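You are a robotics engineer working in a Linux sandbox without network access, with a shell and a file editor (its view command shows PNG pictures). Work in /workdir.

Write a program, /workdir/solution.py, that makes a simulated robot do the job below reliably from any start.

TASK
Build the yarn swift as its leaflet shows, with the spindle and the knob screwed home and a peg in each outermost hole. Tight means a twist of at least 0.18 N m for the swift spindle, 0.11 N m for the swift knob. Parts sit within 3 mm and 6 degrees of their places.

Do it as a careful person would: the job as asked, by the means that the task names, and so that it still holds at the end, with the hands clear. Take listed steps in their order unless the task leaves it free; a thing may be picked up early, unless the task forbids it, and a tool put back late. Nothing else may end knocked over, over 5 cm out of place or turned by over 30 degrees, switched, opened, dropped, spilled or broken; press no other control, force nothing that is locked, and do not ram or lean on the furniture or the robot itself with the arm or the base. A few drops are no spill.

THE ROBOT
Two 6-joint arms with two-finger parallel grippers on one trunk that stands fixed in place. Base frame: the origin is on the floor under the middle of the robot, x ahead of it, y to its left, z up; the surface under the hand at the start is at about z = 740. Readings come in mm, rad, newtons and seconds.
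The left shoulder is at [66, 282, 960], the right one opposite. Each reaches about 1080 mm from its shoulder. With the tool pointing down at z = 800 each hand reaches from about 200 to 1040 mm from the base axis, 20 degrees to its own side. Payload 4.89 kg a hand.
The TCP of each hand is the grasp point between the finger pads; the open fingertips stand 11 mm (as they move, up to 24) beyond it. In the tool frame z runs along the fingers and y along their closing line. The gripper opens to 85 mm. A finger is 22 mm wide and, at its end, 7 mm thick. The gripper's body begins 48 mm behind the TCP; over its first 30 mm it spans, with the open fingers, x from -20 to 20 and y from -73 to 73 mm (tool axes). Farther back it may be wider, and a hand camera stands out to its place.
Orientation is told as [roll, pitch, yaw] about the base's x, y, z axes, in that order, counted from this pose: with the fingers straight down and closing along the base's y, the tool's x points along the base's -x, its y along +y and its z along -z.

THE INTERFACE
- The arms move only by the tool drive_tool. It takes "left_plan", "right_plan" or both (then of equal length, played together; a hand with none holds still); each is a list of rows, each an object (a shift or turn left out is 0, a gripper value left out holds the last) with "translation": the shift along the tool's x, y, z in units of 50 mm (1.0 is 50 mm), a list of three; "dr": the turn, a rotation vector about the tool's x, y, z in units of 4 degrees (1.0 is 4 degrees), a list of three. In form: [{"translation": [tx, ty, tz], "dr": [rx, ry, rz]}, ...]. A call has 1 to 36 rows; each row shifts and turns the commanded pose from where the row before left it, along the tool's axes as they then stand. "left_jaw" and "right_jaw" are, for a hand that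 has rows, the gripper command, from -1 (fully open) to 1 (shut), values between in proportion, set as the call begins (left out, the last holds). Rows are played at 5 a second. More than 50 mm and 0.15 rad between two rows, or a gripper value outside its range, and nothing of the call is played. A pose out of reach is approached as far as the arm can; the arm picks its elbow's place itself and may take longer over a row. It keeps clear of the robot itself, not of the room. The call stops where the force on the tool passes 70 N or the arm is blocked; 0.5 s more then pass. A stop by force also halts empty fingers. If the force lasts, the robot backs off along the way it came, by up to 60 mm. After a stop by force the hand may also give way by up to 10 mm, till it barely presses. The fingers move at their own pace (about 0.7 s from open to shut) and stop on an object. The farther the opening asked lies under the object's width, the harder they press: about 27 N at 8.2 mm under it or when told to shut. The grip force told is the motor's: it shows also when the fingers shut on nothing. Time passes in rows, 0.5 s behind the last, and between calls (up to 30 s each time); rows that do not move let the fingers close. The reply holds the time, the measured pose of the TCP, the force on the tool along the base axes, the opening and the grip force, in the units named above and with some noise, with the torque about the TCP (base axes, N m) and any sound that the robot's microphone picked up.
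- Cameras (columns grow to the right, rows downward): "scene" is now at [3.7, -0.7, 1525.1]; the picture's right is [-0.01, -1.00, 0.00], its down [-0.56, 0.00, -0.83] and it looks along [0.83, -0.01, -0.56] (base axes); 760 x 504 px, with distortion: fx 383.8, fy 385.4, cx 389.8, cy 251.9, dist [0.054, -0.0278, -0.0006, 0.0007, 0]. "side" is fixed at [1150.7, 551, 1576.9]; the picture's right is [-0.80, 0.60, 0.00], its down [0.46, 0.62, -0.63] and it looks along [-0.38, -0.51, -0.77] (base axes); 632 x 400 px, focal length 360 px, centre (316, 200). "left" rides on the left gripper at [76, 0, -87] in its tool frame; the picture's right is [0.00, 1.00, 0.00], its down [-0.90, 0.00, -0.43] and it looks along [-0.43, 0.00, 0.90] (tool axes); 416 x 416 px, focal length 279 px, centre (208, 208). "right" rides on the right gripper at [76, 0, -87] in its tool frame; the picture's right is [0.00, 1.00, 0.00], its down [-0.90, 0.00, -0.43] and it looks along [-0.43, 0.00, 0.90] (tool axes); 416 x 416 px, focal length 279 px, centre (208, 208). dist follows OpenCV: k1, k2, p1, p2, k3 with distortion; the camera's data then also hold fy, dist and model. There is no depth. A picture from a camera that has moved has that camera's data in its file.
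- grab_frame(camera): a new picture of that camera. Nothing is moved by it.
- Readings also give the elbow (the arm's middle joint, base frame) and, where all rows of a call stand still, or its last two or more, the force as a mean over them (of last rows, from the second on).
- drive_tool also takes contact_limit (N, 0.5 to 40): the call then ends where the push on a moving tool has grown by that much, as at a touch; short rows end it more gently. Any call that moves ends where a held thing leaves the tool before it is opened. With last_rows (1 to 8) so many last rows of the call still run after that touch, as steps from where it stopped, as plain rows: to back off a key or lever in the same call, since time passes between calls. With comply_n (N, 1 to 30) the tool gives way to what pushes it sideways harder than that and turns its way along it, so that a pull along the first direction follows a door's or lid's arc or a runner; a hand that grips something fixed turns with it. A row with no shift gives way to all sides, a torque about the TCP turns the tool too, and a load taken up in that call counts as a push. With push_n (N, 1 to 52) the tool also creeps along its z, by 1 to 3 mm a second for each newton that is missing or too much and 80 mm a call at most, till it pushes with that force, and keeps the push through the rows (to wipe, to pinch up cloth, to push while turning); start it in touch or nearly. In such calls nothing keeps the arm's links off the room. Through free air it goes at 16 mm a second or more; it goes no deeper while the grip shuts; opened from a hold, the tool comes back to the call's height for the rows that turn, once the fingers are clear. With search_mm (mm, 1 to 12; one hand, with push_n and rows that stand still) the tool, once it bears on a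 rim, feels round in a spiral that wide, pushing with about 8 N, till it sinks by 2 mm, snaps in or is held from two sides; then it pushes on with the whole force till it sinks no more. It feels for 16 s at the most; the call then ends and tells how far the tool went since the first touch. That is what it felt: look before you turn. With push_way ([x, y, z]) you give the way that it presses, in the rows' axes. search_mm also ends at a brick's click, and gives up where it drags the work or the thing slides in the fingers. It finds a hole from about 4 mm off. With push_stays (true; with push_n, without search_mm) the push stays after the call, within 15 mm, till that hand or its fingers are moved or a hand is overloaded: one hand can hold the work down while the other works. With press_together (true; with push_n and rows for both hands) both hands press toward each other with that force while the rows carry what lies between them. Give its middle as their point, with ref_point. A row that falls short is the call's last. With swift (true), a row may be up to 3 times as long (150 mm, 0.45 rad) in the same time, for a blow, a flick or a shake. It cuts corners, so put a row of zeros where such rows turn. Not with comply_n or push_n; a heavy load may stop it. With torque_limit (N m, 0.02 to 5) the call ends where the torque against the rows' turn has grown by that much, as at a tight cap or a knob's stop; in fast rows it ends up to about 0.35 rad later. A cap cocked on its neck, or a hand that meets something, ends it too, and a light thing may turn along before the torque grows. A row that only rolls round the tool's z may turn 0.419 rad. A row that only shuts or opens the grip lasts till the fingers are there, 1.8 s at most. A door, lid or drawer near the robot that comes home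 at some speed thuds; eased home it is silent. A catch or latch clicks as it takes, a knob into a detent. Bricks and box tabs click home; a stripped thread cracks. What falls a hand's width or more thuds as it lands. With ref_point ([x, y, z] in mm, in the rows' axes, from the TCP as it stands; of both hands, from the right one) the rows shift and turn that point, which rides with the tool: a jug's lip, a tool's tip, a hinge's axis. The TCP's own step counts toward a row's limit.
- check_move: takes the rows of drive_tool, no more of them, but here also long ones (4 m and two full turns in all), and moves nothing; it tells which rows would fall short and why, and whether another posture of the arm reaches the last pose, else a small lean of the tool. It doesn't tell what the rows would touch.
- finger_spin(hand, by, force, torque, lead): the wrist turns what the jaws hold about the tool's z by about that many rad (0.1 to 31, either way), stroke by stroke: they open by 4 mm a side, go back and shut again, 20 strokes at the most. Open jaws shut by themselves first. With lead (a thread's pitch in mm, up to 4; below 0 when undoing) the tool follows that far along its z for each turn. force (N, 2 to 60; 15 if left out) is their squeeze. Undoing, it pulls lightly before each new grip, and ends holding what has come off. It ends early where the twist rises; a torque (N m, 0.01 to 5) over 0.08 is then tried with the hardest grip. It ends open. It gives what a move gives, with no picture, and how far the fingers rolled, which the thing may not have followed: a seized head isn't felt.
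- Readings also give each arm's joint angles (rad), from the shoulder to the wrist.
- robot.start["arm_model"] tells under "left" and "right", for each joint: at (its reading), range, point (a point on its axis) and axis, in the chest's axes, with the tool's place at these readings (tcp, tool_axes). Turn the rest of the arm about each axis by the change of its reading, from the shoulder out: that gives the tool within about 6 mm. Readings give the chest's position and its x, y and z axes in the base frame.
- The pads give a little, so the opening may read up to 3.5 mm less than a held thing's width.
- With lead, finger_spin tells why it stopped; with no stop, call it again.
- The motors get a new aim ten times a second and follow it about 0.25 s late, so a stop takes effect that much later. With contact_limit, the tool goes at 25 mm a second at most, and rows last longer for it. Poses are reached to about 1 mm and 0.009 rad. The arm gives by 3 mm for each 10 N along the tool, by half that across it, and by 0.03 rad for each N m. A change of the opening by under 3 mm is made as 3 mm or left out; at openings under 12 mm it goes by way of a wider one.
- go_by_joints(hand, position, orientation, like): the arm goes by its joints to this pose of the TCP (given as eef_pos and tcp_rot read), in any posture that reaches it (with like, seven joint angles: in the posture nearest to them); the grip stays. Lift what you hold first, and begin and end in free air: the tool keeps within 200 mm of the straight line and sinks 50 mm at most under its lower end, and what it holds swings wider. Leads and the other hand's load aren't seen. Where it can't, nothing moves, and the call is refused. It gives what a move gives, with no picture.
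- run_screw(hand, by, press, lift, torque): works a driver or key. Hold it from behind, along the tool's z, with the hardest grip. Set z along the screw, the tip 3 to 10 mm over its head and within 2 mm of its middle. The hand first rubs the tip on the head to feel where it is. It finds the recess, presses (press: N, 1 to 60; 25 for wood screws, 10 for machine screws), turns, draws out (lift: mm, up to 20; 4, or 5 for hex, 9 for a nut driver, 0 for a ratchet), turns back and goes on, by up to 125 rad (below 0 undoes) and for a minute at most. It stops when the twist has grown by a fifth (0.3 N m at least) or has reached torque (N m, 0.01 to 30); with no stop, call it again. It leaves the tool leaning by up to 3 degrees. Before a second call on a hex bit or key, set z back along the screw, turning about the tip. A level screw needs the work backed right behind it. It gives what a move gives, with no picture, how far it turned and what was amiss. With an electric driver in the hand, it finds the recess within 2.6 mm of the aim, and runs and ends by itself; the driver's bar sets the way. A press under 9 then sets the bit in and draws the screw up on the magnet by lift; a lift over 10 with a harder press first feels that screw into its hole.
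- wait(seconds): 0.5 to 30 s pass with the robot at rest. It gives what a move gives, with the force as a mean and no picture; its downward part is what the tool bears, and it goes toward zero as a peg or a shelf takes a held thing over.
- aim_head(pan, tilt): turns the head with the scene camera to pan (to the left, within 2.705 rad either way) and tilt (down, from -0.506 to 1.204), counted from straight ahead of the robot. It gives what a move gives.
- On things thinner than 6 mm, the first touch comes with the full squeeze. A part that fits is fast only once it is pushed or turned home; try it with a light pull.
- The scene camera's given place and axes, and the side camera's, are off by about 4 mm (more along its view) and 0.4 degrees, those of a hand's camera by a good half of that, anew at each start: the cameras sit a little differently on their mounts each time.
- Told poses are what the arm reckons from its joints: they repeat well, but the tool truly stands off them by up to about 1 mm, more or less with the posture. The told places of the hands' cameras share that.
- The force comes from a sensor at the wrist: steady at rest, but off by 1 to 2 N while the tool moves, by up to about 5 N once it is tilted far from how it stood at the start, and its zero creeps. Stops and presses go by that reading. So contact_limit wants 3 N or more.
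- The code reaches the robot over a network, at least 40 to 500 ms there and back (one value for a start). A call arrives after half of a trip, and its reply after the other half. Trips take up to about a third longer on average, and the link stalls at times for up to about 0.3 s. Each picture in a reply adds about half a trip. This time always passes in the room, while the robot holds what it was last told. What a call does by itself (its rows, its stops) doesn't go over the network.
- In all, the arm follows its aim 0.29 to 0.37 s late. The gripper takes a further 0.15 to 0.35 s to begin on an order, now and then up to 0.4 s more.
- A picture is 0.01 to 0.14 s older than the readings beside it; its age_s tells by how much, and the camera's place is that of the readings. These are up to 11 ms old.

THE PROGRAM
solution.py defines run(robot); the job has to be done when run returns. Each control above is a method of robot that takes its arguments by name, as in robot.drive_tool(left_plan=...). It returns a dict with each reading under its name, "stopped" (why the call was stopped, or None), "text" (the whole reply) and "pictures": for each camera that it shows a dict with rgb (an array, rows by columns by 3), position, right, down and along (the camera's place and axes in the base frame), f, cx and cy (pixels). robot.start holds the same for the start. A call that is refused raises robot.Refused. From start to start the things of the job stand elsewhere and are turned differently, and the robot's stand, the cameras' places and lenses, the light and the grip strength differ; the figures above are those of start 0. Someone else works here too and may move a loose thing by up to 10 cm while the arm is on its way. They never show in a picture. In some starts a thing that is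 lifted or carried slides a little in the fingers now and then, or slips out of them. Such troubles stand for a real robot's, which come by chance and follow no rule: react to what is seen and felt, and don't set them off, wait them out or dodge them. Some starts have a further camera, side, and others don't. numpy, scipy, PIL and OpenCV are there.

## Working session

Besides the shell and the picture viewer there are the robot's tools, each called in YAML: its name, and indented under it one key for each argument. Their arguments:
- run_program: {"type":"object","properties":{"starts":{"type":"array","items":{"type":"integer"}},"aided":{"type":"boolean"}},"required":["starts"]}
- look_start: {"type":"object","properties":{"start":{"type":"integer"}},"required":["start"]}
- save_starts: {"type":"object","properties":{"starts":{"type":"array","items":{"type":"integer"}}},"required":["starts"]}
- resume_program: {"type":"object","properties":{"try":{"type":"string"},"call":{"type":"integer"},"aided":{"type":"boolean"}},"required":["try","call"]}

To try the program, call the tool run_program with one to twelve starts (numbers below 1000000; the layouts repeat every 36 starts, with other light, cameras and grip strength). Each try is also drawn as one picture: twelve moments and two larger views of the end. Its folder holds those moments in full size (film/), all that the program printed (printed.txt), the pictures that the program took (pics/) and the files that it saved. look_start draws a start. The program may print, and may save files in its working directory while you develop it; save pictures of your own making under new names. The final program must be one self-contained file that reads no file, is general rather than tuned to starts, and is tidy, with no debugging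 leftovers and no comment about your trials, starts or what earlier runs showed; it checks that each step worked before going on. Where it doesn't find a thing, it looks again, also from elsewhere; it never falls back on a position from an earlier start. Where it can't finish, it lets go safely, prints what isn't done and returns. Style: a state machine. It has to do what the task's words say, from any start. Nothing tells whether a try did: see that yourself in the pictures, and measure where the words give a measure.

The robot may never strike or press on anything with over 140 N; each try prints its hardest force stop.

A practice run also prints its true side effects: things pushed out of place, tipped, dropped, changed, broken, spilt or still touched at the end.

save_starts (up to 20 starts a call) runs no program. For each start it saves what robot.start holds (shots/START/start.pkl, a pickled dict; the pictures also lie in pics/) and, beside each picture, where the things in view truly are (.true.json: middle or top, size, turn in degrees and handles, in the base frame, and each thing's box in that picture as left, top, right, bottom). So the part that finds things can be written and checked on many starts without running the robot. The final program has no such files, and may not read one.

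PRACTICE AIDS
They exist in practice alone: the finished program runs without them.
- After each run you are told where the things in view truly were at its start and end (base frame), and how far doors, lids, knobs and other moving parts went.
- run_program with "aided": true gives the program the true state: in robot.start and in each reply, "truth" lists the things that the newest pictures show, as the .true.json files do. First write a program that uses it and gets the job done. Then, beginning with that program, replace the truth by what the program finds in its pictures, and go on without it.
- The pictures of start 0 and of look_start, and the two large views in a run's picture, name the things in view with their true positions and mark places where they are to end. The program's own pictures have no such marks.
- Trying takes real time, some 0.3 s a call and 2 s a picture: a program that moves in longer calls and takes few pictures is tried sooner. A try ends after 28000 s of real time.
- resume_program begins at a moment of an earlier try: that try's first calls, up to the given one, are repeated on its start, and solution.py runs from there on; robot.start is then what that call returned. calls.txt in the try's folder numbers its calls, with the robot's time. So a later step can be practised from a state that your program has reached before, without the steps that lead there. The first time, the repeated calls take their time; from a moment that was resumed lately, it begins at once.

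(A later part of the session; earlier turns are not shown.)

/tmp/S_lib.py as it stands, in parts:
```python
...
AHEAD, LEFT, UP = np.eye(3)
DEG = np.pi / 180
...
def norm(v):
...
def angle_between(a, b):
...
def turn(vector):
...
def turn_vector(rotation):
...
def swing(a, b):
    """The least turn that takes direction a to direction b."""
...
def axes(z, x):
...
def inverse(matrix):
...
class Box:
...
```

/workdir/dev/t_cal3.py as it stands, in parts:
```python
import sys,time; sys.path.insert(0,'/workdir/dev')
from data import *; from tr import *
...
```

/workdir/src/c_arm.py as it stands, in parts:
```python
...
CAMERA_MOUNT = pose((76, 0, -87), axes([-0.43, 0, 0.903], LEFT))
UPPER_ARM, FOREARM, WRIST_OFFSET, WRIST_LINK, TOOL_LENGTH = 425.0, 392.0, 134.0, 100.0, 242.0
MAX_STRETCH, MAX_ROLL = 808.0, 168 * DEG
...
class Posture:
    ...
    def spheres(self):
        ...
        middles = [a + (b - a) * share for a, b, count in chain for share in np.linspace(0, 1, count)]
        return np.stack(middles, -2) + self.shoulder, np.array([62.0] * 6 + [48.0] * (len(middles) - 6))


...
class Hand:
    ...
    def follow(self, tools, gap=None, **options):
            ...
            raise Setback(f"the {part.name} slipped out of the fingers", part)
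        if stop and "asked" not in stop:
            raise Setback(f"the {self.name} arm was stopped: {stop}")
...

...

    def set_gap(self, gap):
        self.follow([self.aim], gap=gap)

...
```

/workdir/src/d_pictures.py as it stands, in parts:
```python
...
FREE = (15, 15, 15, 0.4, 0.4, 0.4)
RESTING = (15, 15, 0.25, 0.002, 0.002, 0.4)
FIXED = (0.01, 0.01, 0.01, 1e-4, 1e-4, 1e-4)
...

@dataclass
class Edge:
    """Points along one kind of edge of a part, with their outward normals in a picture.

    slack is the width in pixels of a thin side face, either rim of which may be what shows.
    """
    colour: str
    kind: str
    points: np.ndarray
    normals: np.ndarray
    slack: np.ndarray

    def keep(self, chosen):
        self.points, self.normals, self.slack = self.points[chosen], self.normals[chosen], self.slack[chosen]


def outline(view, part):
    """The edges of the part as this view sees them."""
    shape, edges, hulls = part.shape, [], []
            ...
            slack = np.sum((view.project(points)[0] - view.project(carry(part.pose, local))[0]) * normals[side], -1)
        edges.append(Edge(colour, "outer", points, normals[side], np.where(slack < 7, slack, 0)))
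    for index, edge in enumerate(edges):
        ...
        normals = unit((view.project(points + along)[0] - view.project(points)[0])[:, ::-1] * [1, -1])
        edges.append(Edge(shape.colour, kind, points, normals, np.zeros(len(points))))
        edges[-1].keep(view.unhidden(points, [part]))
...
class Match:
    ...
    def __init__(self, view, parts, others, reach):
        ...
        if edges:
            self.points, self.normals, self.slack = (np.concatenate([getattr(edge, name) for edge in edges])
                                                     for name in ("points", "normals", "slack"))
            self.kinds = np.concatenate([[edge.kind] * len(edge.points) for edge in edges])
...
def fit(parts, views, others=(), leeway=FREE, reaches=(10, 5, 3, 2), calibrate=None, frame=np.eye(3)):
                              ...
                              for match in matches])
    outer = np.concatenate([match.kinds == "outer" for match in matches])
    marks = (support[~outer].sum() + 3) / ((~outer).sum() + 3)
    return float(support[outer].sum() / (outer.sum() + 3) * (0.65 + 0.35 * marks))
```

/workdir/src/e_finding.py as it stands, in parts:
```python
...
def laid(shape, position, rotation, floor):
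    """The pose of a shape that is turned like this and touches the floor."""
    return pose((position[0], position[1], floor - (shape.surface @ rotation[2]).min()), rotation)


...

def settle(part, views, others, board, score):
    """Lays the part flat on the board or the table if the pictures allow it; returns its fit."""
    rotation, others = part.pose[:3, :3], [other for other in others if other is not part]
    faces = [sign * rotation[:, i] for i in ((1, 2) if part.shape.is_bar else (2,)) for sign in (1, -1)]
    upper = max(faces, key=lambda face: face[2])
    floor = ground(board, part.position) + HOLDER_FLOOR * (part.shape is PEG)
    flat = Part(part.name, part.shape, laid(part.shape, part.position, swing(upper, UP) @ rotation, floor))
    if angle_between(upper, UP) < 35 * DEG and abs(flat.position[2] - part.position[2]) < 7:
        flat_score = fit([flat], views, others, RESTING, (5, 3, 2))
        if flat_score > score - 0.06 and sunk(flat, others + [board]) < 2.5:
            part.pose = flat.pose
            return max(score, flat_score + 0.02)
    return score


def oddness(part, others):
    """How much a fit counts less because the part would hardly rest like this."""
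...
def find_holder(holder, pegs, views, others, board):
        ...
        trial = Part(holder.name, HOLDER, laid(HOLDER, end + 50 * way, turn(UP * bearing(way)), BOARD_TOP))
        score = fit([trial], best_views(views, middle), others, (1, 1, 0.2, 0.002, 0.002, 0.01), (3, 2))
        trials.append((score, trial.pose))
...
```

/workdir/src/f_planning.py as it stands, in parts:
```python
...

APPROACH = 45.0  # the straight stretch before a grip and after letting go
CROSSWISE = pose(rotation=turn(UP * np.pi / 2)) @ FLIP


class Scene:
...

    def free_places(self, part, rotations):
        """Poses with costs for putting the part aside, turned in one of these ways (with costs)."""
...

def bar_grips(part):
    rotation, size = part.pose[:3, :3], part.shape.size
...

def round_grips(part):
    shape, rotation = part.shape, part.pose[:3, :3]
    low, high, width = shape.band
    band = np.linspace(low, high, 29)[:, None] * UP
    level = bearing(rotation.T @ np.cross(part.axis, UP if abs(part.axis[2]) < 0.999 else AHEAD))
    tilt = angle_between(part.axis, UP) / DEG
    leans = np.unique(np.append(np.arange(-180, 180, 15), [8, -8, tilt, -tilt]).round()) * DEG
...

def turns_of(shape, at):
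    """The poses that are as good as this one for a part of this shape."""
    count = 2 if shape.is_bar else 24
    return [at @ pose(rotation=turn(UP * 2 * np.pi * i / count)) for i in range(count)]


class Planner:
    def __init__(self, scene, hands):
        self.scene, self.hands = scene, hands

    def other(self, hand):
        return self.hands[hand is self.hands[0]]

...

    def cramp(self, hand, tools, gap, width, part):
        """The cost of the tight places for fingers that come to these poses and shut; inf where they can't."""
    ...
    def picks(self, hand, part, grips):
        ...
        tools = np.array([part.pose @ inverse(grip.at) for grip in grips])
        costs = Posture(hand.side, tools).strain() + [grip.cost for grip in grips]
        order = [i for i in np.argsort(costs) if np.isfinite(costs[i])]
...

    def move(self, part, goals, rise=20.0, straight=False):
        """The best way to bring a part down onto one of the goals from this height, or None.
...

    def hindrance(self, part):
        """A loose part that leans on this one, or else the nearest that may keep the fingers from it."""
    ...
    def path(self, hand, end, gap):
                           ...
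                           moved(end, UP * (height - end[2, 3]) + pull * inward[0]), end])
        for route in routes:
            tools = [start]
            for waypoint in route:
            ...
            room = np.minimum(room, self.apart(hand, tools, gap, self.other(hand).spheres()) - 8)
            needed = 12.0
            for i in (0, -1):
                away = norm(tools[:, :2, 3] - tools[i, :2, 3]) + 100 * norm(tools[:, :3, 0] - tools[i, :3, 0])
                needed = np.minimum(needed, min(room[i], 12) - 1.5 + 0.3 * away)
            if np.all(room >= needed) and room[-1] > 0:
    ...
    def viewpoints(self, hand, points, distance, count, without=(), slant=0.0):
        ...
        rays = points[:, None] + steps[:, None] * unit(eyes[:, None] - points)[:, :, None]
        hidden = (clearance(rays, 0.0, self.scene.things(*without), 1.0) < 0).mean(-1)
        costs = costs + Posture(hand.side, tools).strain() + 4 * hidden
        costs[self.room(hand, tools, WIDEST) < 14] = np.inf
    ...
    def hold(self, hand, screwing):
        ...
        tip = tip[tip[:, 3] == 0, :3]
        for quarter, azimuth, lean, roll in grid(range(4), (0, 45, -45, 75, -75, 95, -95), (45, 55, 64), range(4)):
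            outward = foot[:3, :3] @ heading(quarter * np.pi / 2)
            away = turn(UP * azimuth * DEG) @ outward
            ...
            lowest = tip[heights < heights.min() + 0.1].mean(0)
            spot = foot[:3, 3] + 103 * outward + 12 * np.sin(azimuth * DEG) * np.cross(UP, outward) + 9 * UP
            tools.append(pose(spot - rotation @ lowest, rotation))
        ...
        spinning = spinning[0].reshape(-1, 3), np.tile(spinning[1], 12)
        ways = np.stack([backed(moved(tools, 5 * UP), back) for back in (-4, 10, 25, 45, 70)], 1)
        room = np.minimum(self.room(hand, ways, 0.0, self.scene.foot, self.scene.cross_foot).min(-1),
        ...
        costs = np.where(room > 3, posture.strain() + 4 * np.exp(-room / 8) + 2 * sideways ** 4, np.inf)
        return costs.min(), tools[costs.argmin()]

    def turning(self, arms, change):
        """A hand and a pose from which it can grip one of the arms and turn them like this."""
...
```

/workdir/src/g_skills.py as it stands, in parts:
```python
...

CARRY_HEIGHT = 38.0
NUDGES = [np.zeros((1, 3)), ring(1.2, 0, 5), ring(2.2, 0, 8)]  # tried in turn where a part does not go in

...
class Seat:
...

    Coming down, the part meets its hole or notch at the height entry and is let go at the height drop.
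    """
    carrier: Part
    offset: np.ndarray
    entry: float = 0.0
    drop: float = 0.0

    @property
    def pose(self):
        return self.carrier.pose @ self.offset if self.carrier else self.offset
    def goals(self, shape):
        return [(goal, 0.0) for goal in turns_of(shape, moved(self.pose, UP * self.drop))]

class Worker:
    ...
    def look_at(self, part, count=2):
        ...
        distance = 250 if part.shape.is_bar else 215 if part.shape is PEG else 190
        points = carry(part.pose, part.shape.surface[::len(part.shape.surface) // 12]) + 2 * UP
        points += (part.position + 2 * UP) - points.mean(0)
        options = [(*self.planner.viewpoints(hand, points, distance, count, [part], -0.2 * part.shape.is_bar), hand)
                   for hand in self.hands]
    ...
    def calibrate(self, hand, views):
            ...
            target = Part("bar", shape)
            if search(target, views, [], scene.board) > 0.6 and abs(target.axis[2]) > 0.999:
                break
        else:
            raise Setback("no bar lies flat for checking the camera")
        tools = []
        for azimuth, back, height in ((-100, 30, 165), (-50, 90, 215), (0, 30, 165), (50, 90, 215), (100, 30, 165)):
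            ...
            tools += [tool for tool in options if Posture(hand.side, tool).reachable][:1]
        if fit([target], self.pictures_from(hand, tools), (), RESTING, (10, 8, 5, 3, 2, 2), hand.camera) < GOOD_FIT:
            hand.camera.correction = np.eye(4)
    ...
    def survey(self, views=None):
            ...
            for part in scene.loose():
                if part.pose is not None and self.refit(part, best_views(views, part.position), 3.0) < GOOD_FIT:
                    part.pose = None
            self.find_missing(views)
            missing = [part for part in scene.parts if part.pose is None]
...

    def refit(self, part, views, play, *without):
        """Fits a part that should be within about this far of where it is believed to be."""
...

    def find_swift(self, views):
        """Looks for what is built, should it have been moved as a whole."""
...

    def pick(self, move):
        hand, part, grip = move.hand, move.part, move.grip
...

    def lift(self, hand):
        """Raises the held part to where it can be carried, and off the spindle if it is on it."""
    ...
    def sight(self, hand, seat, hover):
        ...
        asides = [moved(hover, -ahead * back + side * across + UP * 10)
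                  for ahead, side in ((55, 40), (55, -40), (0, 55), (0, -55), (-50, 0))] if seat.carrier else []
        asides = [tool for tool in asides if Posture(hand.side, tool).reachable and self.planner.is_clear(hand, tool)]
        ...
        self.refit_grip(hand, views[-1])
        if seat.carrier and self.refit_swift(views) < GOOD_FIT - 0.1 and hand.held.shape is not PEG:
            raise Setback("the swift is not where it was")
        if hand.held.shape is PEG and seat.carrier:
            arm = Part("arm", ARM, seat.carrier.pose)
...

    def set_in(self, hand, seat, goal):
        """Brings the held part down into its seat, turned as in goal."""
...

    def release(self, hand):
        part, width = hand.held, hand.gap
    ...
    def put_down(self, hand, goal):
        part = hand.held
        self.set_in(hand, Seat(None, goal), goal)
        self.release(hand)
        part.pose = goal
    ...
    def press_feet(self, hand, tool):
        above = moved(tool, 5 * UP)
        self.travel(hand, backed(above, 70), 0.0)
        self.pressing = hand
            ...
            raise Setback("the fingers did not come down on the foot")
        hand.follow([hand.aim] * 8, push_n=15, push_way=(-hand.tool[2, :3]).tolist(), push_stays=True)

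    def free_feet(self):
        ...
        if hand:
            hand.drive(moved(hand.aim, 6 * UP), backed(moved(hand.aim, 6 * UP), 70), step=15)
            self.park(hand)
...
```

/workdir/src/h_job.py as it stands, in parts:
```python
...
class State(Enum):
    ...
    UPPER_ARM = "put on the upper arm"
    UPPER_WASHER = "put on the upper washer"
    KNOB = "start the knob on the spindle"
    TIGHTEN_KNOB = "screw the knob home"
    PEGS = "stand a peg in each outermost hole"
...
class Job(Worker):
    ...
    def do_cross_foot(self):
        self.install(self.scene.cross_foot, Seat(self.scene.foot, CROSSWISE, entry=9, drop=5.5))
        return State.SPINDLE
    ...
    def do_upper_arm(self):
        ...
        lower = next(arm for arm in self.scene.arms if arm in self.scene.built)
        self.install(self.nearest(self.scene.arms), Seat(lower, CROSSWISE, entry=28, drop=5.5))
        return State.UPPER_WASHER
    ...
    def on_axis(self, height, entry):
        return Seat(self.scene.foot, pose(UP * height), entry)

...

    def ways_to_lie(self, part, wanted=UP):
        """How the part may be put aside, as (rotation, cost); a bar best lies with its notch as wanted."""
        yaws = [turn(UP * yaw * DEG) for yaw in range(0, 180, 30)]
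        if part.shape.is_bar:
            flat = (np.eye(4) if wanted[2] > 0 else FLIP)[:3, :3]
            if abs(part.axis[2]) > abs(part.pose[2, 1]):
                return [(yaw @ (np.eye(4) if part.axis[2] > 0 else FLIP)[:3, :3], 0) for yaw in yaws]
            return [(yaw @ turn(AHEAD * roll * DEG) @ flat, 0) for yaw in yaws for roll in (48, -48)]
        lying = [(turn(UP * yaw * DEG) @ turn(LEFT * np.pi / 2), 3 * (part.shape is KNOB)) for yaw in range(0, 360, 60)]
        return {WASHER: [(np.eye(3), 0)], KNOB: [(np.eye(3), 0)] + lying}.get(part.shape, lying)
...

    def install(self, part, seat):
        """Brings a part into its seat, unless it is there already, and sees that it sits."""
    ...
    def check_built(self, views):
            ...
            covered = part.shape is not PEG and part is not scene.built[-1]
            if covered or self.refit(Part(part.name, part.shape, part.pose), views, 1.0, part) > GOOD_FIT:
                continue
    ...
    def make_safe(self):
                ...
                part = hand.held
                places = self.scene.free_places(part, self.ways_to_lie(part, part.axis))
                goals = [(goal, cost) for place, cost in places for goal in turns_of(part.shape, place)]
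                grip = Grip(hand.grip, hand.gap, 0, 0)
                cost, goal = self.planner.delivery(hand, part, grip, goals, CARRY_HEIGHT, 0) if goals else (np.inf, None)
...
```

```bash
cd /workdir && cat > /tmp/h.py <<'E'
import cv2,sys,time; sys.path.insert(0,'dev')
from data import *; from tr import *
S=lib(); np.set_printoptions(precision=1,suppress=True,linewidth=160)
globals().update({k:v for k,v in S.__dict__.items() if not k.startswith('__')})
r=Run(S,'020_start19'); sn=[s for s in r.snaps if s['state']=='PEGS' and s['call']<560][-1]; j=worker(S,r,sn); sc=j.scene
for p,at in zip(sc.parts,r.v[160]['poses']): p.pose=at
peg=j.loose_of(sc.pegs)[0]; m=j.move_aside(peg); h=m.hand; print(m.goal[:3,3],m.cost)
h.tool=h.aim=moved(peg.pose@inverse(m.grip.at),UP*38); h.gap=13.5; h.take(peg,m.grip.at)
end=moved(m.goal,UP*38)@inverse(h.grip); print(h.tool,end,Posture(h.side,[h.tool,end]).roll/DEG,j.planner.path(h,end,13.5), j.planner.room(h,[h.tool,end],13.5,peg))
for rise in (0,10,20,45,75,110,150): print(rise,j.planner.room(h,[moved(h.tool,UP*rise),moved(end,UP*rise)],13.5,peg))
E
python /tmp/h.py
```

```text
[ 704.  -136.1  756.6] 1.5682237336170681
[[  -1.    -0.    -0.   737.3]
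 [  -0.     1.    -0.  -137.5]
 [   0.     0.    -1.   817.8]
 [   0.     0.     0.     1. ]] [[  -1.    -0.    -0.   716. ]
 [  -0.     1.     0.  -136.8]
 [  -0.     0.    -1.   818.4]
 [   0.     0.     0.     1. ]] [-11.8 -12. ] None [ 9.5 10.9]
0 [ 9.5 10.9]
10 [7.3 9.1]
20 [11.1 13.1]
45 [21.9 23.5]
75 [25. 25.]
110 [25. 25.]
150 [25. 25.]
```

```bash
cd /workdir && cp -r src /tmp/src_020 && python - <<'E'
import sys; sys.path.insert(0,'dev')
from ed import *
# ---- arm
rep('src/c_arm.py','''np.array([62.0] * 6 + [48.0] * (len(middles) - 6))''','''np.array([62.0] * 6 + [48.0] * 7 + [62.0] * 2 + [48.0] * 8)''')
rep('src/c_arm.py','''        if stop and "asked" not in stop:''','''        if stop and "asked" not in stop and "search_mm" not in options:''')
rep('src/c_arm.py','''    def set_gap(self, gap):''','''    def press_down(self, force, rows=1, **options):
        self.follow([self.aim] * rows, push_n=force, push_way=(-self.tool[2, :3]).tolist(), **options)

    def set_gap(self, gap):''')
# ---- pictures
rep('src/d_pictures.py','RESTING = (15, 15, 0.25, 0.002, 0.002, 0.4)','RESTING = (15, 15, 0.005, 1e-5, 1e-5, 0.4)')
rep('src/d_pictures.py','''    slack is the width in pixels of a thin side face, either rim of which may be what shows.
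    """
    colour: str
    kind: str
    points: np.ndarray
    normals: np.ndarray
    slack: np.ndarray

    def keep(self, chosen):
        self.points, self.normals, self.slack = self.points[chosen], self.normals[chosen], self.slack[chosen]
''','''    slack is the width in pixels of a thin side face, either rim of which may be what shows.
    telling marks the few points that tell a right fit from a nearly right one, such as a bar's ends.
    """
    colour: str
    kind: str
    points: np.ndarray
    normals: np.ndarray
    slack: np.ndarray
    telling: np.ndarray

    def keep(self, chosen):
        self.points, self.normals = self.points[chosen], self.normals[chosen]
        self.slack, self.telling = self.slack[chosen], self.telling[chosen]
''')
rep('src/d_pictures.py','''        edges.append(Edge(colour, "outer", points, normals[side], np.where(slack < 7, slack, 0)))''',
'''        at_end = np.abs(local[:, 0]) > (shape.size[0] / 2 - 0.01 if shape.is_bar else np.inf)
        edges.append(Edge(colour, "outer", points, normals[side], np.where(slack < 7, slack, 0), at_end))''')
rep('src/d_pictures.py','''normals, np.zeros(len(points))))''','''normals, np.zeros(len(points)), np.ones(len(points), bool)))''')
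rep('src/d_pictures.py','''            self.points, self.normals, self.slack = (np.concatenate([getattr(edge, name) for edge in edges])
                                                     for name in ("points", "normals", "slack"))''','''            self.points, self.normals, self.slack, self.telling = (
                np.concatenate([getattr(edge, name) for edge in edges])
                for name in ("points", "normals", "slack", "telling"))''')
rep('src/d_pictures.py','''    outer = np.concatenate([match.kinds == "outer" for match in matches])
    marks = (support[~outer].sum() + 3) / ((~outer).sum() + 3)
    return float(support[outer].sum() / (outer.sum() + 3) * (0.65 + 0.35 * marks))''','''    telling = np.concatenate([match.telling for match in matches])
    detail = (support[telling].sum() + 3) / (telling.sum() + 3)
    return float(support[~telling].sum() / ((~telling).sum() + 3) * (0.65 + 0.35 * detail))''')
# ---- finding
rep('src/e_finding.py','''    return pose((position[0], position[1], floor - (shape.surface @ rotation[2]).min()), rotation)
''','''    lowest = min((body.corners @ rotation[2]).min() for body, _ in shape.bodies)
    return pose((position[0], position[1], floor - lowest), rotation)


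def rested(part, board):
    """The nearest pose in which the part lies or stands squarely on the board, the table or the holder."""
    rotation, floor = part.pose[:3, :3], ground(board, part.position)
    if part.shape.is_bar:
        upper = max((sign * rotation[:, i] for i in (1, 2) for sign in (1, -1)), key=lambda face: face[2])
    elif abs(part.axis[2]) > 0.7:
        upper, floor = part.axis * np.sign(part.axis[2]), floor + HOLDER_FLOOR * (part.shape is PEG)
    else:
        upper = UP - part.axis * part.axis[2]
    return laid(part.shape, part.position, swing(upper, UP) @ rotation, floor)
''')
between('src/e_finding.py','def settle(','def oddness','''def settle(part, views, others, board, score):
    """Lets the part rest squarely if it nearly does or if the pictures allow it; returns its fit."""
    flat = Part(part.name, part.shape, rested(part, board))
    tilt, drop = norm(turn_vector(flat.pose[:3, :3] @ part.pose[:3, :3].T)), abs(flat.position[2] - part.position[2])
    if tilt < 35 * DEG and drop < 7:
        flat_score = fit([flat], views, others, RESTING, (5, 3, 2))
        if flat_score > score - (0.2 if tilt < 6 * DEG and drop < 3.5 else 0.06) and sunk(flat, others + [board]) < 2.5:
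            part.pose = flat.pose
            return max(score, flat_score + 0.02)
    return score


''')
rep('src/e_finding.py','(1, 1, 0.2, 0.002, 0.002, 0.01)','(1, 1, *RESTING[2:5], 0.01)')

# ---- planning
between('src/f_planning.py','    def free_places(','\n\n@dataclass\nclass Grip','''    def free_places(self, part, rotation):
        """A few poses, well apart, for putting the part aside turned like this: [(pose, cost)]."""
        spots = carry(self.board.pose, grid(range(-140, 141, 20), range(-340, 341, 20), [0])) * [1, 1, 0]
        poses = moved(np.broadcast_to(laid(part.shape, (0, 0), rotation, BOARD_TOP), (len(spots), 4, 4)), spots)
        points = carry(poses, part.shape.surface[::3])
        local = carry(inverse(self.board.pose), points.reshape(-1, 3)).reshape(points.shape)
        edge = (BOARD_SIZE[:2] / 2 - np.abs(local[..., :2])).min((1, 2)) + 60 * part.shape.is_bar
        room = np.min([other.distance(points).min(-1) for other in self.things(part, self.board)], 0)
        if part is not self.foot:
            site = self.foot.pose if self.built else self.site
            room = np.minimum(room, self.room_at_site(site, part.shape, points) + 5)
        reach = sum(np.maximum(norm(spots[:, :2] - [60, 420 * side]) - 850, 0) for side in (1, -1))
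        costs = 2 * np.exp(-room / 30) + 2 * np.exp(-edge / 25) + reach / 100 + norm((spots - part.position)[:, :2]) / 600
        costs[(room < 12) | (edge < 15)] = np.inf
        places = []
        while len(places) < 4 and np.isfinite(costs.min()):
            places.append((poses[costs.argmin()], costs.min()))
            costs[norm(spots - spots[costs.argmin()]) < 110] = np.inf
        return places
''')
between('src/f_planning.py','def bar_grips(','def round_grips','''def bar_grips(shape, rotation, leans=(0, 8, -8, 18, -18, 30, -30)):
    """The grips from above on a bar that is turned like this."""
    size, upright = shape.size, 2 if abs(rotation[2, 2]) > abs(rotation[2, 1]) else 1
    upper, closing = np.eye(3)[upright] * np.sign(rotation[2, upright]), np.eye(3)[3 - upright]
    deep = min(size[upright] - 2.5, 16)
    if upright == 1:
        holds = [(36, deep, 0), (60, deep, 1)]
    elif upper[2] > 0:
        holds = [(0, deep, 0), (20, deep - 2, 1), (45, deep - 4, 2), (70, deep - 4, 3)]
    else:
        holds = [(0, 9, 0), (35, deep - 2, 1), (60, deep - 4, 2)]
    return [grip_at(AHEAD * place + upper * (size[upright] / 2 - depth + 11 * np.sin(abs(lean))),
                    turn(closing * lean) @ -upper, way * closing, size[3 - upright], cost + abs(lean), lean)
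            for offset, depth, cost in holds for place in {offset, -offset}
            for lean in np.array(leans) * DEG for way in (1, -1)]


''')
rep('src/f_planning.py','''def round_grips(part):
    shape, rotation = part.shape, part.pose[:3, :3]
    low, high, width = shape.band''','''def round_grips(shape, rotation):
    """The grips from above, across the band, on a round part that is turned like this."""
    (low, high, width), axis = shape.band, rotation[:, 2]''')
rep('src/f_planning.py','''np.cross(part.axis, UP if abs(part.axis[2]) < 0.999 else AHEAD))
    tilt = angle_between(part.axis, UP) / DEG''','''np.cross(axis, UP if abs(axis[2]) < 0.999 else AHEAD))
    tilt = angle_between(axis, UP) / DEG''')
rep('src/f_planning.py','''def turns_of(shape, at):
    """The poses that are as good as this one for a part of this shape."""
    count = 2 if shape.is_bar else 24
    return [at @ pose(rotation=turn(UP * 2 * np.pi * i / count)) for i in range(count)]
''','''def grips_on(part):
    return (bar_grips if part.shape.is_bar else round_grips)(part.shape, part.pose[:3, :3])


def goals_at(shape, places):
    """All the poses that are as good as these for a part of this shape; both are lists of (pose, cost)."""
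    count = 2 if shape.is_bar else 24
    return [(at @ pose(rotation=turn(UP * 2 * np.pi * i / count)), cost) for at, cost in places for i in range(count)]
''')
rep('src/f_planning.py','''        self.scene, self.hands = scene, hands

''','''        self.scene, self.hands = scene, hands
        self.tried = []  # (hand, tool pose) of each grip and hold so far

''')
rep('src/f_planning.py','''    def cramp(self,''','''    def staleness(self, hand, tools):
        """A cost on poses that the hand has tried before, so that a new try goes another way."""
        return sum(1.5 * ((norm(tools[:, :3, 3] - tool[:3, 3]) < 20) & (norm(tools[:, :3, 0] - tool[:3, 0]) < 0.4))
                   for who, tool in self.tried if who is hand)

    def cramp(self,''')
rep('src/f_planning.py','''.strain() + [grip.cost for grip in grips]''','''.strain() + [grip.cost for grip in grips] + self.staleness(hand, tools)''')
between('src/f_planning.py','    def move(self, part','    def hindrance','''    def move(self, part, goals, rise, grips, hands=None):
        """The best way to bring a part by one of the grips down onto one of the goals from this height, or None."""
        ups = np.array([goal[2, :3] for goal, _ in goals]).reshape(-1, 3)
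        grips = [grip for grip in grips if np.any(ups @ grip.at[2, :3] < -0.66)]
        best = Move(None, part, None, 0, None, np.inf)
        for hand in (hands or self.hands) if grips else []:
            for cost, cramp, grip, opening in itertools.islice(self.picks(hand, part, grips), 50):
                if cost >= best.cost:
                    break
                roll = Posture(hand.side, part.pose @ inverse(grip.at)).roll
                rest, goal = self.delivery(hand, part, grip, goals, rise, roll)
                if cost + cramp + rest < best.cost:
                    best = Move(hand, part, grip, opening, goal, cost + cramp + rest)
        return best if best.hand else None

    def handover(self, part, goals):
        """Two moves that turn a bar over: one hand holds it upright, the other takes it by the other face."""
        here, shape, options = part.pose, part.shape, []
        for giver, end, shift in itertools.product(self.hands, (1, -1), (0, 150, -150)):
            taker, face = self.other(giver), LEFT * giver.side * np.sign(here[2, 2])
            upright = pose((self.scene.board.position[0] - 90, shift, 900 + shape.size[0] / 2), axes(face, UP * end))
            part.pose = here
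            give = self.move(part, [(upright, 0)], 10, bar_grips(shape, here[:3, :3], (45, -45)), [giver])
            if give:
                tool, part.pose = upright @ inverse(give.grip.at), upright
                grips = [grip for grip in bar_grips(shape, goals[0][0][:3, :3], (45, -45))
                         for other in [upright @ inverse(grip.at)] if abs(other[2, 3] - tool[2, 3]) > 50
                         and self.apart(taker, other, grip.width + 16, giver.spheres(tool, grip.width)) > 14]
                take = self.move(part, goals, CARRY_HEIGHT, grips, [taker])
                options += [(give.cost + take.cost, (give, take))] if take else []
        part.pose = here
        return min(options, key=first, default=(0, None))[1]

''')
rep('src/f_planning.py','APPROACH = 45.0  # the straight stretch before a grip and after letting go\n','APPROACH = 45.0  # the straight stretch before a grip and after letting go\nCARRY_HEIGHT = 38.0\n')
rep('src/g_skills.py','CARRY_HEIGHT = 38.0\n','')
rep('src/f_planning.py','''        for route in routes:
            tools = [start]''','''        for margin, route in itertools.product((12.0, 5.0), routes):
            tools = [start]''')
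rep('src/f_planning.py','''            needed = 12.0
''','''            needed = margin
''')
rep('src/f_planning.py','''min(room[i], 12) - 1.5 + 0.3 * away)''','''min(room[i], margin) - 1.5 + 0.3 * away)''')
rep('src/f_planning.py','''        hidden = (clearance(rays, 0.0, self.scene.things(*without), 1.0) < 0).mean(-1)
        costs = costs + Posture(hand.side, tools).strain() + 4 * hidden''','''        local = (points - eyes[:, None]) @ (tools @ CAMERA_MOUNT)[:, :3, :3]
        right, down = np.moveaxis(local[..., :2] / local[..., 2:], -1, 0)
        hidden = ((clearance(rays, 0.0, self.scene.things(*without), 1.0) < 0)
                  | (np.abs(right) > 0.7) | (down < -0.7) | (down > 0.3))
        costs = costs + Posture(hand.side, tools).strain() + 4 * hidden.mean(-1)''')
between('src/f_planning.py','        for quarter, azimuth, lean, roll in grid(range(4)','            outward = foot','''        for quarter, azimuth, lean, roll in grid(range(4), (0, 45, -45, 75, -75, 90, -90), (45, 52, 58), range(4)):
''')
rep('src/f_planning.py','103 * outward + 12 * np.sin','103 * outward + 13 * np.sin')
rep('src/f_planning.py','backed(moved(tools, 5 * UP), back)','backed(moved(tools, 4 * UP), back)')
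rep('src/f_planning.py','''        return costs.min(), tools[costs.argmin()]

    def turning''','''        costs = costs + self.staleness(hand, tools)
        return costs.min(), tools[costs.argmin()]

    def turning''')

# ---- skills
rep('src/g_skills.py','NUDGES = [np.zeros((1, 3)), ring(1.2, 0, 5), ring(2.2, 0, 8)]','NUDGES = [np.zeros((1, 3)), ring(1.1, 0, 6), ring(2.1, 0, 11)]')
rep('src/g_skills.py','''and is let go at the height drop.
    """''','''and is let go at the height drop.
    With feel, the carrier stands firm enough for the hand to feel round for the hole.
    """''')
rep('src/g_skills.py','''    drop: float = 0.0

''','''    drop: float = 0.0
    feel: bool = False

''')
rep('src/g_skills.py','''        return [(goal, 0.0) for goal in turns_of(shape, moved(self.pose, UP * self.drop))]''','''        return goals_at(shape, [(moved(self.pose, UP * self.drop), 0.0)])''')
rep('src/g_skills.py','''        points = carry(part.pose, part.shape.surface[::len(part.shape.surface) // 12]) + 2 * UP
''','''        surface = part.shape.bodies[0][0].corners * [0, 1, 1] + part.shape.size * AHEAD * np.repeat([[0.5], [-0.5]], 4, 0) \\
            if part.shape.is_bar else part.shape.surface[::len(part.shape.surface) // 12]
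        points = carry(part.pose, surface)
''')
between('src/g_skills.py','        surface = part.shape.bodies[0][0]','        options = [(*self.planner.viewpoints','''        if part.shape.is_bar:
            points = carry(part.pose, grid((-0.5, 0, 0.5), (-0.5, 0.5), [0]) * part.shape.size)
        else:
            points = carry(part.pose, part.shape.surface[::len(part.shape.surface) // 12])
        points += (part.position + 2 * UP) - points.mean(0)
''')
rep('src/g_skills.py','''            if search(target, views, [], scene.board) > 0.6 and abs(target.axis[2]) > 0.999:
                break
        else:
            raise Setback("no bar lies flat for checking the camera")
''','''            if search(target, views, [], scene.board) > 0.7 and abs(target.axis[2]) > 0.99:
                break
        else:
            raise Setback("no bar lies flat for checking the camera")
        target.pose = rested(target, scene.board)
''')
rep('src/g_skills.py','(10, 8, 5, 3, 2, 2), hand.camera) < GOOD_FIT:','(10, 8, 5, 3, 2, 2), hand.camera) < 0.7:')
rep('src/g_skills.py','''                if part.pose is not None and self.refit(part, best_views(views, part.position), 3.0) < GOOD_FIT:
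                    part.pose = None
''','''                if part.pose is not None and self.refit(part, best_views(views, part.position)) < GOOD_FIT:
                    part.pose = None
            if scene.holder.pose is not None:
                self.refit(scene.holder, best_views(views, scene.holder.position))
''')
between('src/g_skills.py','    def refit(self','    def find_swift','''    def refit(self, part, views, *without):
        """Fits a part that should lie as it did, within a few mm of where it is believed to be."""
        return fit([part], views, self.others(part, *without), (3, 3, *RESTING[2:5], 0.05), (8, 5, 3, 2))

    def refit_swift(self, views):
        """Fits what is built: the feet with what is fast on them, then the arms, which turn freely."""
        foot, built = self.scene.foot, self.scene.built
        turning, before = [part for part in built if part.shape in (ARM, PEG)], foot.position
        trial = [Part(part.name, part.shape, moved(part.pose, UP * (rested(foot, self.scene.board)[2, 3] - before[2])))
                 for part in built if part not in turning]
        score = fit(trial, views, self.others(*built) + turning, (15, 15, 0.2, *RESTING[3:]))
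        if score < GOOD_FIT - 0.1:
            return score
        change = trial[0].pose @ inverse(foot.pose)
        for part in built:
            part.pose = moved(part.pose, trial[0].position - before) if part in turning else change @ part.pose
        poses, trials = [part.pose for part in turning], []
        for angle in np.array([0, 8, -8, 16, -16, 26, -26, 38, -38]) * DEG if turning else ():
            for part, at in zip(turning, poses):
                part.pose = turned(at, turn(UP * angle), foot.position)
            trials.append((fit(turning, views, self.others(), (0.005, 0.005, *RESTING[2:])),
                           [part.pose for part in turning]))
            if trials[-1][0] > 0.65:
                break
        for part, at in zip(turning, max(trials, key=first)[1] if trials else ()):
            part.pose = at
        return score

''')
between('src/g_skills.py','    def pick(self','    def lift','''    def grasp(self, move):
        """Checks once more that the part is there, and shuts the fingers on it."""
        hand, part, grip = move.hand, move.part, move.grip
        self.planner.tried.append((hand, part.pose @ inverse(grip.at)))
        self.travel(hand, backed(part.pose @ inverse(grip.at), APPROACH), move.opening)
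        seen = Part(part.name, part.shape, part.pose)
        score = fit([seen], [self.picture(hand)], self.others(part), (0.4, 0.4, 0.4, 1e-5, 1e-5, 0.02), (8, 5, 3, 2))
        if score < GOOD_FIT - 0.1 or norm(seen.position - part.position) > 5:
            raise Setback(f"the {part.name} is not where it was")
        part.pose = moved(seen.pose, UP * (part.position[2] - seen.position[2]))
        tool = part.pose @ inverse(grip.at)
        hand.drive(backed(tool, 30))
        if hand.drive(tool, step=4, contact_limit=6) and norm(hand.tool[:3, 3] - tool[:3, 3]) > 2:
            hand.drive(backed(tool, APPROACH), step=15)
            raise Setback(f"the fingers met something on their way to the {part.name}")
        hand.set_gap(0)
        if not -3.5 < hand.gap - grip.width < 2.5:
            hand.set_gap(move.opening)
            hand.drive(backed(tool, APPROACH), step=15)
            raise Setback(f"the fingers did not get the {part.name} right")
        held = inverse(hand.tool) @ part.pose
        held[1, 3] = grip.at[1, 3]
        hand.take(part, pose(held[:3, 3], grip.at[:3, :3]))

    def pick(self, move):
        self.grasp(move)
        self.lift(move.hand)

    def turn_over(self, give, take):
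        self.pick(give)
        self.travel(give.hand, give.goal @ inverse(give.hand.grip))
        self.refit_grip(give.hand, self.picture(give.hand))
        self.grasp(take)
        self.release(give.hand)
        self.put_down(take.hand, take.goal)

''')
between('src/g_skills.py','    def set_in(self','    def release','''    def come_down(self, hand, seat, level):
        """Lowers the held part from just over its seat, whose height is level; tells whether it went in."""
        part, depth = hand.held, seat.entry - seat.drop
        if not self.lower(hand, level + max(seat.entry - 6, seat.drop - 1), 1.0):
            self.lower(hand, level + (seat.drop - 1 if seat.drop else -4), 2.0)
        if seat.feel and (depth < 6 or part.position[2] > level + seat.drop + 3):
            hand.press_down(8, search_mm=4)
        return part.position[2] < level + seat.drop + min(depth / 2, 3)

    def set_in(self, hand, seat, goal):
        """Brings the held part down into its seat, turned as in goal."""
        part = hand.held
        twist = pose(rotation=seat.pose[:3, :3].T @ goal[:3, :3])
        for nudges in NUDGES:
            hover = moved(seat.pose @ twist, UP * max(seat.entry + 22, CARRY_HEIGHT)) @ inverse(hand.grip)
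            at = self.sight(hand, seat, hover) @ twist
            tool = moved(at, UP * (seat.drop + 2)) @ inverse(hand.grip)
            if not Posture(hand.side, tool).reachable or self.planner.room(hand, tool, hand.gap, part) < -2:
                raise Setback(f"the {part.name} has shifted too far in the fingers")
            for nudge in nudges[:1] if seat.feel else nudges:
                self.aim_at(hand, moved(at, UP * (seat.entry + 4) + nudge))
                if self.come_down(hand, seat, at[2, 3]):
                    return
                hand.drive(moved(hand.aim, UP * (at[2, 3] + seat.entry + 4 - part.position[2])), step=8)
        raise Setback(f"the {part.name} does not go into its place")

''')
rep('src/g_skills.py','''        self.set_in(hand, Seat(None, goal), goal)
        self.release(hand)''','''        self.travel(hand, moved(goal, UP * CARRY_HEIGHT) @ inverse(hand.grip))
        self.refit_grip(hand, self.picture(hand))
        hand.drive(moved(goal, UP * 9) @ inverse(hand.grip), step=10)
        self.lower(hand, goal[2, 3] - 8, 1.5)
        self.release(hand)''')
rep('src/g_skills.py','''(0, -55), (-50, 0))] if seat.carrier else []''','''(0, -55), (-50, 0))]''')
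rep('src/g_skills.py','''        if seat.carrier and self.refit_swift(views) < GOOD_FIT - 0.1 and hand.held.shape is not PEG:
            raise Setback("the swift is not where it was")
        if hand.held.shape is PEG and seat.carrier:''','''        if self.refit_swift(views) < GOOD_FIT - 0.1 and hand.held.shape is not PEG:
            raise Setback("the swift is not where it was")
        if hand.held.shape is PEG:''')
rep('src/g_skills.py','''        above = moved(tool, 5 * UP)
''','''        above = moved(tool, 4 * UP)
        self.planner.tried.append((hand, tool))
''')
rep('src/g_skills.py','''hand.follow([hand.aim] * 8, push_n=15, push_way=(-hand.tool[2, :3]).tolist(), push_stays=True)''','''hand.press_down(15, rows=8, push_stays=True)''')
rep('src/g_skills.py','''hand.drive(moved(hand.aim, 6 * UP), backed(moved(hand.aim, 6 * UP), 70), step=15)''','''hand.drive(moved(hand.aim, 5 * UP), backed(moved(hand.aim, 5 * UP), 70), step=15)''')

# ---- job
rep('src/h_job.py','CROSSWISE, entry=9, drop=5.5))','CROSSWISE, entry=18, drop=3))')
rep('src/h_job.py','CROSSWISE, entry=28, drop=5.5))','CROSSWISE, entry=28, drop=3, feel=True))')
rep('src/h_job.py','return Seat(self.scene.foot, pose(UP * height), entry)','return Seat(self.scene.foot, pose(UP * height), entry, feel=True)')
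between('src/h_job.py','    def ways_to_lie','    def install','''    def places_aside(self, part, upper):
        """Where the part may be put aside: [(pose, cost)]. A bar on its side is let fall with upper up."""
        shape, flat = part.shape, (np.eye(4) if upper[2] > 0 else FLIP)[:3, :3]
        if shape.is_bar:
            rolls = (0,) if abs(part.axis[2]) > abs(part.pose[2, 1]) else (48, -48)
            ways = [turn(UP * yaw * DEG) @ turn(AHEAD * roll * DEG) @ flat for yaw in range(0, 180, 30) for roll in rolls]
        else:
            lying = [turn(UP * yaw * DEG) @ turn(LEFT * np.pi / 2) for yaw in range(0, 360, 45)]
            ways = {WASHER: [np.eye(3)], KNOB: [np.eye(3)] + lying}.get(shape, lying)
        return [(at, cost + 3 * (shape is KNOB and way[2, 2] < 0.5))
                for way in ways for at, cost in self.scene.free_places(part, way)]

    def direct_move(self, part, seat):
        """The move that brings the part into its seat, or None. The knob is turned at once, so it is held straight."""
        grips = [grip for grip in grips_on(part) if not (part.shape is KNOB and grip.lean)]
        return self.planner.move(part, seat.goals(part.shape), seat.entry + 25, grips)

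    def way_on(self, part, at, seat):
        """The cost of bringing the part into its seat, were it put aside at this pose."""
        here, part.pose = part.pose, at
        if part.shape is KNOB and at[2, 2] < 0.5:
            goals = goals_at(KNOB, self.scene.free_places(part, np.eye(3)))
            move = self.planner.move(part, goals, CARRY_HEIGHT, grips_on(part))
        else:
            move = self.direct_move(part, seat)
        part.pose = here
        return move.cost if move else 12.0

    def put_aside(self, part, seat=None, depth=0):
        """Puts a part down at a free spot; with a seat, so that the way on to it is easy."""
        hindrance, room = self.planner.hindrance(part)
        if room > -1 or depth:
            on_side = part.shape.is_bar and abs(part.axis[2]) < abs(part.pose[2, 1])
            places = self.places_aside(part, seat.pose[:3, 2] if seat and on_side else part.axis)
            if seat and not on_side:
                places = [(at, cost + self.way_on(part, at, seat)) for at, cost in places]
            move = self.planner.move(part, goals_at(part.shape, places), CARRY_HEIGHT, grips_on(part))
            if move:
                self.pick(move)
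                return self.put_down(move.hand, move.goal)
        if room > 35 or depth > 1:
            raise Setback(f"the fingers cannot get at the {part.name}")
        self.locate(hindrance)
        return self.put_aside(hindrance, None, depth + 1)

    def fetch(self, part, seat):
        """Picks the part up by a grip that fits its seat, first moving whatever stands against that."""
        for attempt in range(5):
            self.locate(part)
            free = self.planner.hindrance(part)[1] > -1
            move = self.direct_move(part, seat) if free else None
            if move and move.cost < 6 + 4 * attempt:
                self.pick(move)
                return move
            moves = None
            if free and part.shape.is_bar and part.axis @ seat.pose[:3, 2] < -0.7:
                moves = self.planner.handover(part, goals_at(part.shape, self.places_aside(part, seat.pose[:3, 2])))
            if moves:
                self.turn_over(*moves)
            else:
                self.put_aside(part, seat)
        raise Setback(f"no grip was found for the {part.name}")

''')
rep('src/h_job.py','views, 1.0, part) > GOOD_FIT','views, part) > GOOD_FIT')
rep('src/h_job.py','''                places = self.scene.free_places(part, self.ways_to_lie(part, part.axis))
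                goals = [(goal, cost) for place, cost in places for goal in turns_of(part.shape, place)]
''','''                goals = goals_at(part.shape, self.places_aside(part, part.axis))
''')
E
cat > dev/t_plan2.py <<'E'
import sys,time; sys.path.insert(0,'/workdir/dev')
from data import *; from tr import *
S=lib(); np.set_printoptions(precision=1,suppress=True,linewidth=170)
globals().update({k:v for k,v in S.__dict__.items() if not k.startswith('__')})
def show(m): return m and f'{m.hand.name} lean{m.grip.lean/DEG:.0f} c{m.cost:.1f} grip{m.grip.at[:3,3]} goal{m.goal[:3,3]} ax{m.goal[:3,2]}'
def test(name,state,k,vi,getps):
    r=Run(S,name); sn=[s for s in r.snaps if s['state']==state][k]; j=worker(S,r,sn); sc=j.scene
    part,seat=getps(j); part.pose=r.v[vi]['poses'][sc.parts.index(part)]; part.pose=rested(part,sc.board)
    for _ in range(4):
        t=time.time(); m=j.direct_move(part,seat); print(name,part.name,part.position,'direct',show(m))
        if m and m.cost<6: break
        got=[]; j.pick=got.append; j.put_down=lambda *a:None; j.put_aside(part,seat); print('   aside',show(got[0]),'%.0fs'%(time.time()-t)); part.pose=got[0].goal
test('020_start3','SPINDLE',0,34,lambda j:(j.scene.spindle,j.on_axis(44.5,9)))
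test('020_start19','PEGS',4,121,lambda j:j.next_peg())
test('020_start1','KNOB',0,97,lambda j:(j.scene.knob,j.on_axis(90,4)))
test('020_start27','UPPER_WASHER',0,93,lambda j:(j.nearest(j.scene.washers),j.on_axis(67,20)))
for name in ('020_start0','020_start13','020_start27','020_start19','019_start4'):
  r=Run(S,name)
  for st in ('TIGHTEN_KNOB','UPPER_ARM'):
    sn=[s for s in r.snaps if s['state']==st][0]; j=worker(S,r,sn); sc=j.scene
    if st=='UPPER_ARM':
        a=j.loose_of(sc.arms)[0]; t=time.time(); ms=j.planner.handover(a,goals_at(ARM,j.places_aside(a,UP))); print(' flip',ms and [show(m) for m in ms],'%.0fs'%(time.time()-t)); continue
    for h in j.hands:
        tool=with_roll(h.side,np.append(sc.foot.position[:2],sc.knob.position[2]+18),-UP,0.); o=j.planner.other(h); c,p=j.planner.hold(o,tool)
        print(name,o.name,'c%.1f'%c,p[:3,2],'forearm z %.0f'%Posture(o.side,p).spheres()[0][13,2])
E
python dev/t_plan2.py
```

```text
020_start3 spindle [ 815.3 -426.9  754.7] direct None
   aside right lean-90 c5.2 grip[-14.5   0.   18.2] goal[ 686.3 -154.6  763.8] ax[0.7 0.7 0. ] 49s
020_start3 spindle [ 686.3 -154.6  763.8] direct right lean-45 c2.8 grip[-10.3   0.    8. ] goal[714.7   6.9 802.5] ax[-0. -0.  1.]
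020_start19 peg [878.3 -76.1 756.6] direct None
   aside right lean-90 c6.9 grip[12.   0.  23.8] goal[ 724.5 -116.6  756.6] ax[ 0.7 -0.7  0. ] 27s
020_start19 peg [ 724.5 -116.6  756.6] direct right lean-45 c3.7 grip[ 3.5  0.  30.8] goal[894.8  92.1 857.2] ax[-0. -0.  1.]
020_start1 knob [591.4 -74.3 755.7] direct None
   aside left lean90 c8.4 grip[-2.4  0.  18. ] goal[664.3 175.4 764.7] ax[-0.7  0.7  0. ] 48s
020_start1 knob [664.3 175.4 764.7] direct None
   aside left lean90 c7.4 grip[-2.4  0.  15. ] goal[664.3 175.4 764.7] ax[-0.7  0.7  0. ] 47s
020_start1 knob [664.3 175.4 764.7] direct None
   aside left lean90 c7.4 grip[-2.4  0.  15. ] goal[664.3 175.4 764.7] ax[-0.7  0.7  0. ] 46s
020_start1 knob [664.3 175.4 764.7] direct None
   aside left lean90 c7.4 grip[-2.4  0.  15. ] goal[664.3 175.4 764.7] ax[-0.7  0.7  0. ] 46s
020_start27 washer [783.7 521.3 744. ] direct left lean0 c1.9 grip[ 0.   0.  22.5] goal[785.8 142.2 823.8] ax[ 0. -0.  1.]
020_start0 right c3.0 [ 0.6  0.6 -0.6] forearm z 862
020_start0 left c3.0 [ 0.6 -0.6 -0.5] forearm z 832
 flip ['left lean-45 c5.4 grip[-46.9   0.  -13.8] goal[ 697.9 -150.  1070. ] ax[-0. -1. -0.]', 'right lean45 c5.0 grip[ 1.6  0.  25.8] goal[ 773.2 -109.6  757. ] ax[0. 0. 1.]'] 1s
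020_start13 right c2.9 [ 0.6  0.6 -0.5] forearm z 829
020_start13 left c3.1 [-0.6 -0.6 -0.5] forearm z 994
 flip ['left lean45 c3.2 grip[ 4.8  0.  29. ] goal[ 689.7    0.  1070. ] ax[-0. -1. -0.]', 'right lean-45 c7.7 grip[-45.1   0.   78.1] goal[784.6  30.5 757. ] ax[0. 0. 1.]'] 1s
020_start27 right c2.8 [ 0.8  0.2 -0.5] forearm z 827
020_start27 left c3.0 [ 0.8  0.2 -0.5] forearm z 831
 flip ['left lean45 c3.2 grip[ 4.8  0.  29. ] goal[ 744.1    0.  1070. ] ax[-0. -1. -0.]', 'right lean-45 c8.1 grip[-45.1   0.   78.1] goal[814.6 -79.8 757. ] ax[0. 0. 1.]'] 1s
020_start19 right c2.9 [ 0.8 -0.  -0.5] forearm z 835
020_start19 left c3.1 [ 0.8 -0.  -0.5] forearm z 830
 flip ['left lean45 c3.2 grip[ 4.8  0.  29. ] goal[ 699.7    0.  1070. ] ax[-0. -1. -0.]', 'right lean-45 c8.1 grip[-45.1   0.   78.1] goal[ 764.5 -117.5  757. ] ax[0. 0. 1.]'] 1s
019_start4 right c3.0 [ 0.8  0.  -0.5] forearm z 832
019_start4 left c2.9 [ 0.9  0.  -0.5] forearm z 829
 flip ['left lean45 c3.2 grip[ 4.8  0.  29. ] goal[ 703.1    0.  1070. ] ax[-0. -1. -0.]', 'right lean-45 c8.3 grip[-45.1   0.   78.1] goal[770.  322.4 757. ] ax[0. 0. 1.]'] 1s
```

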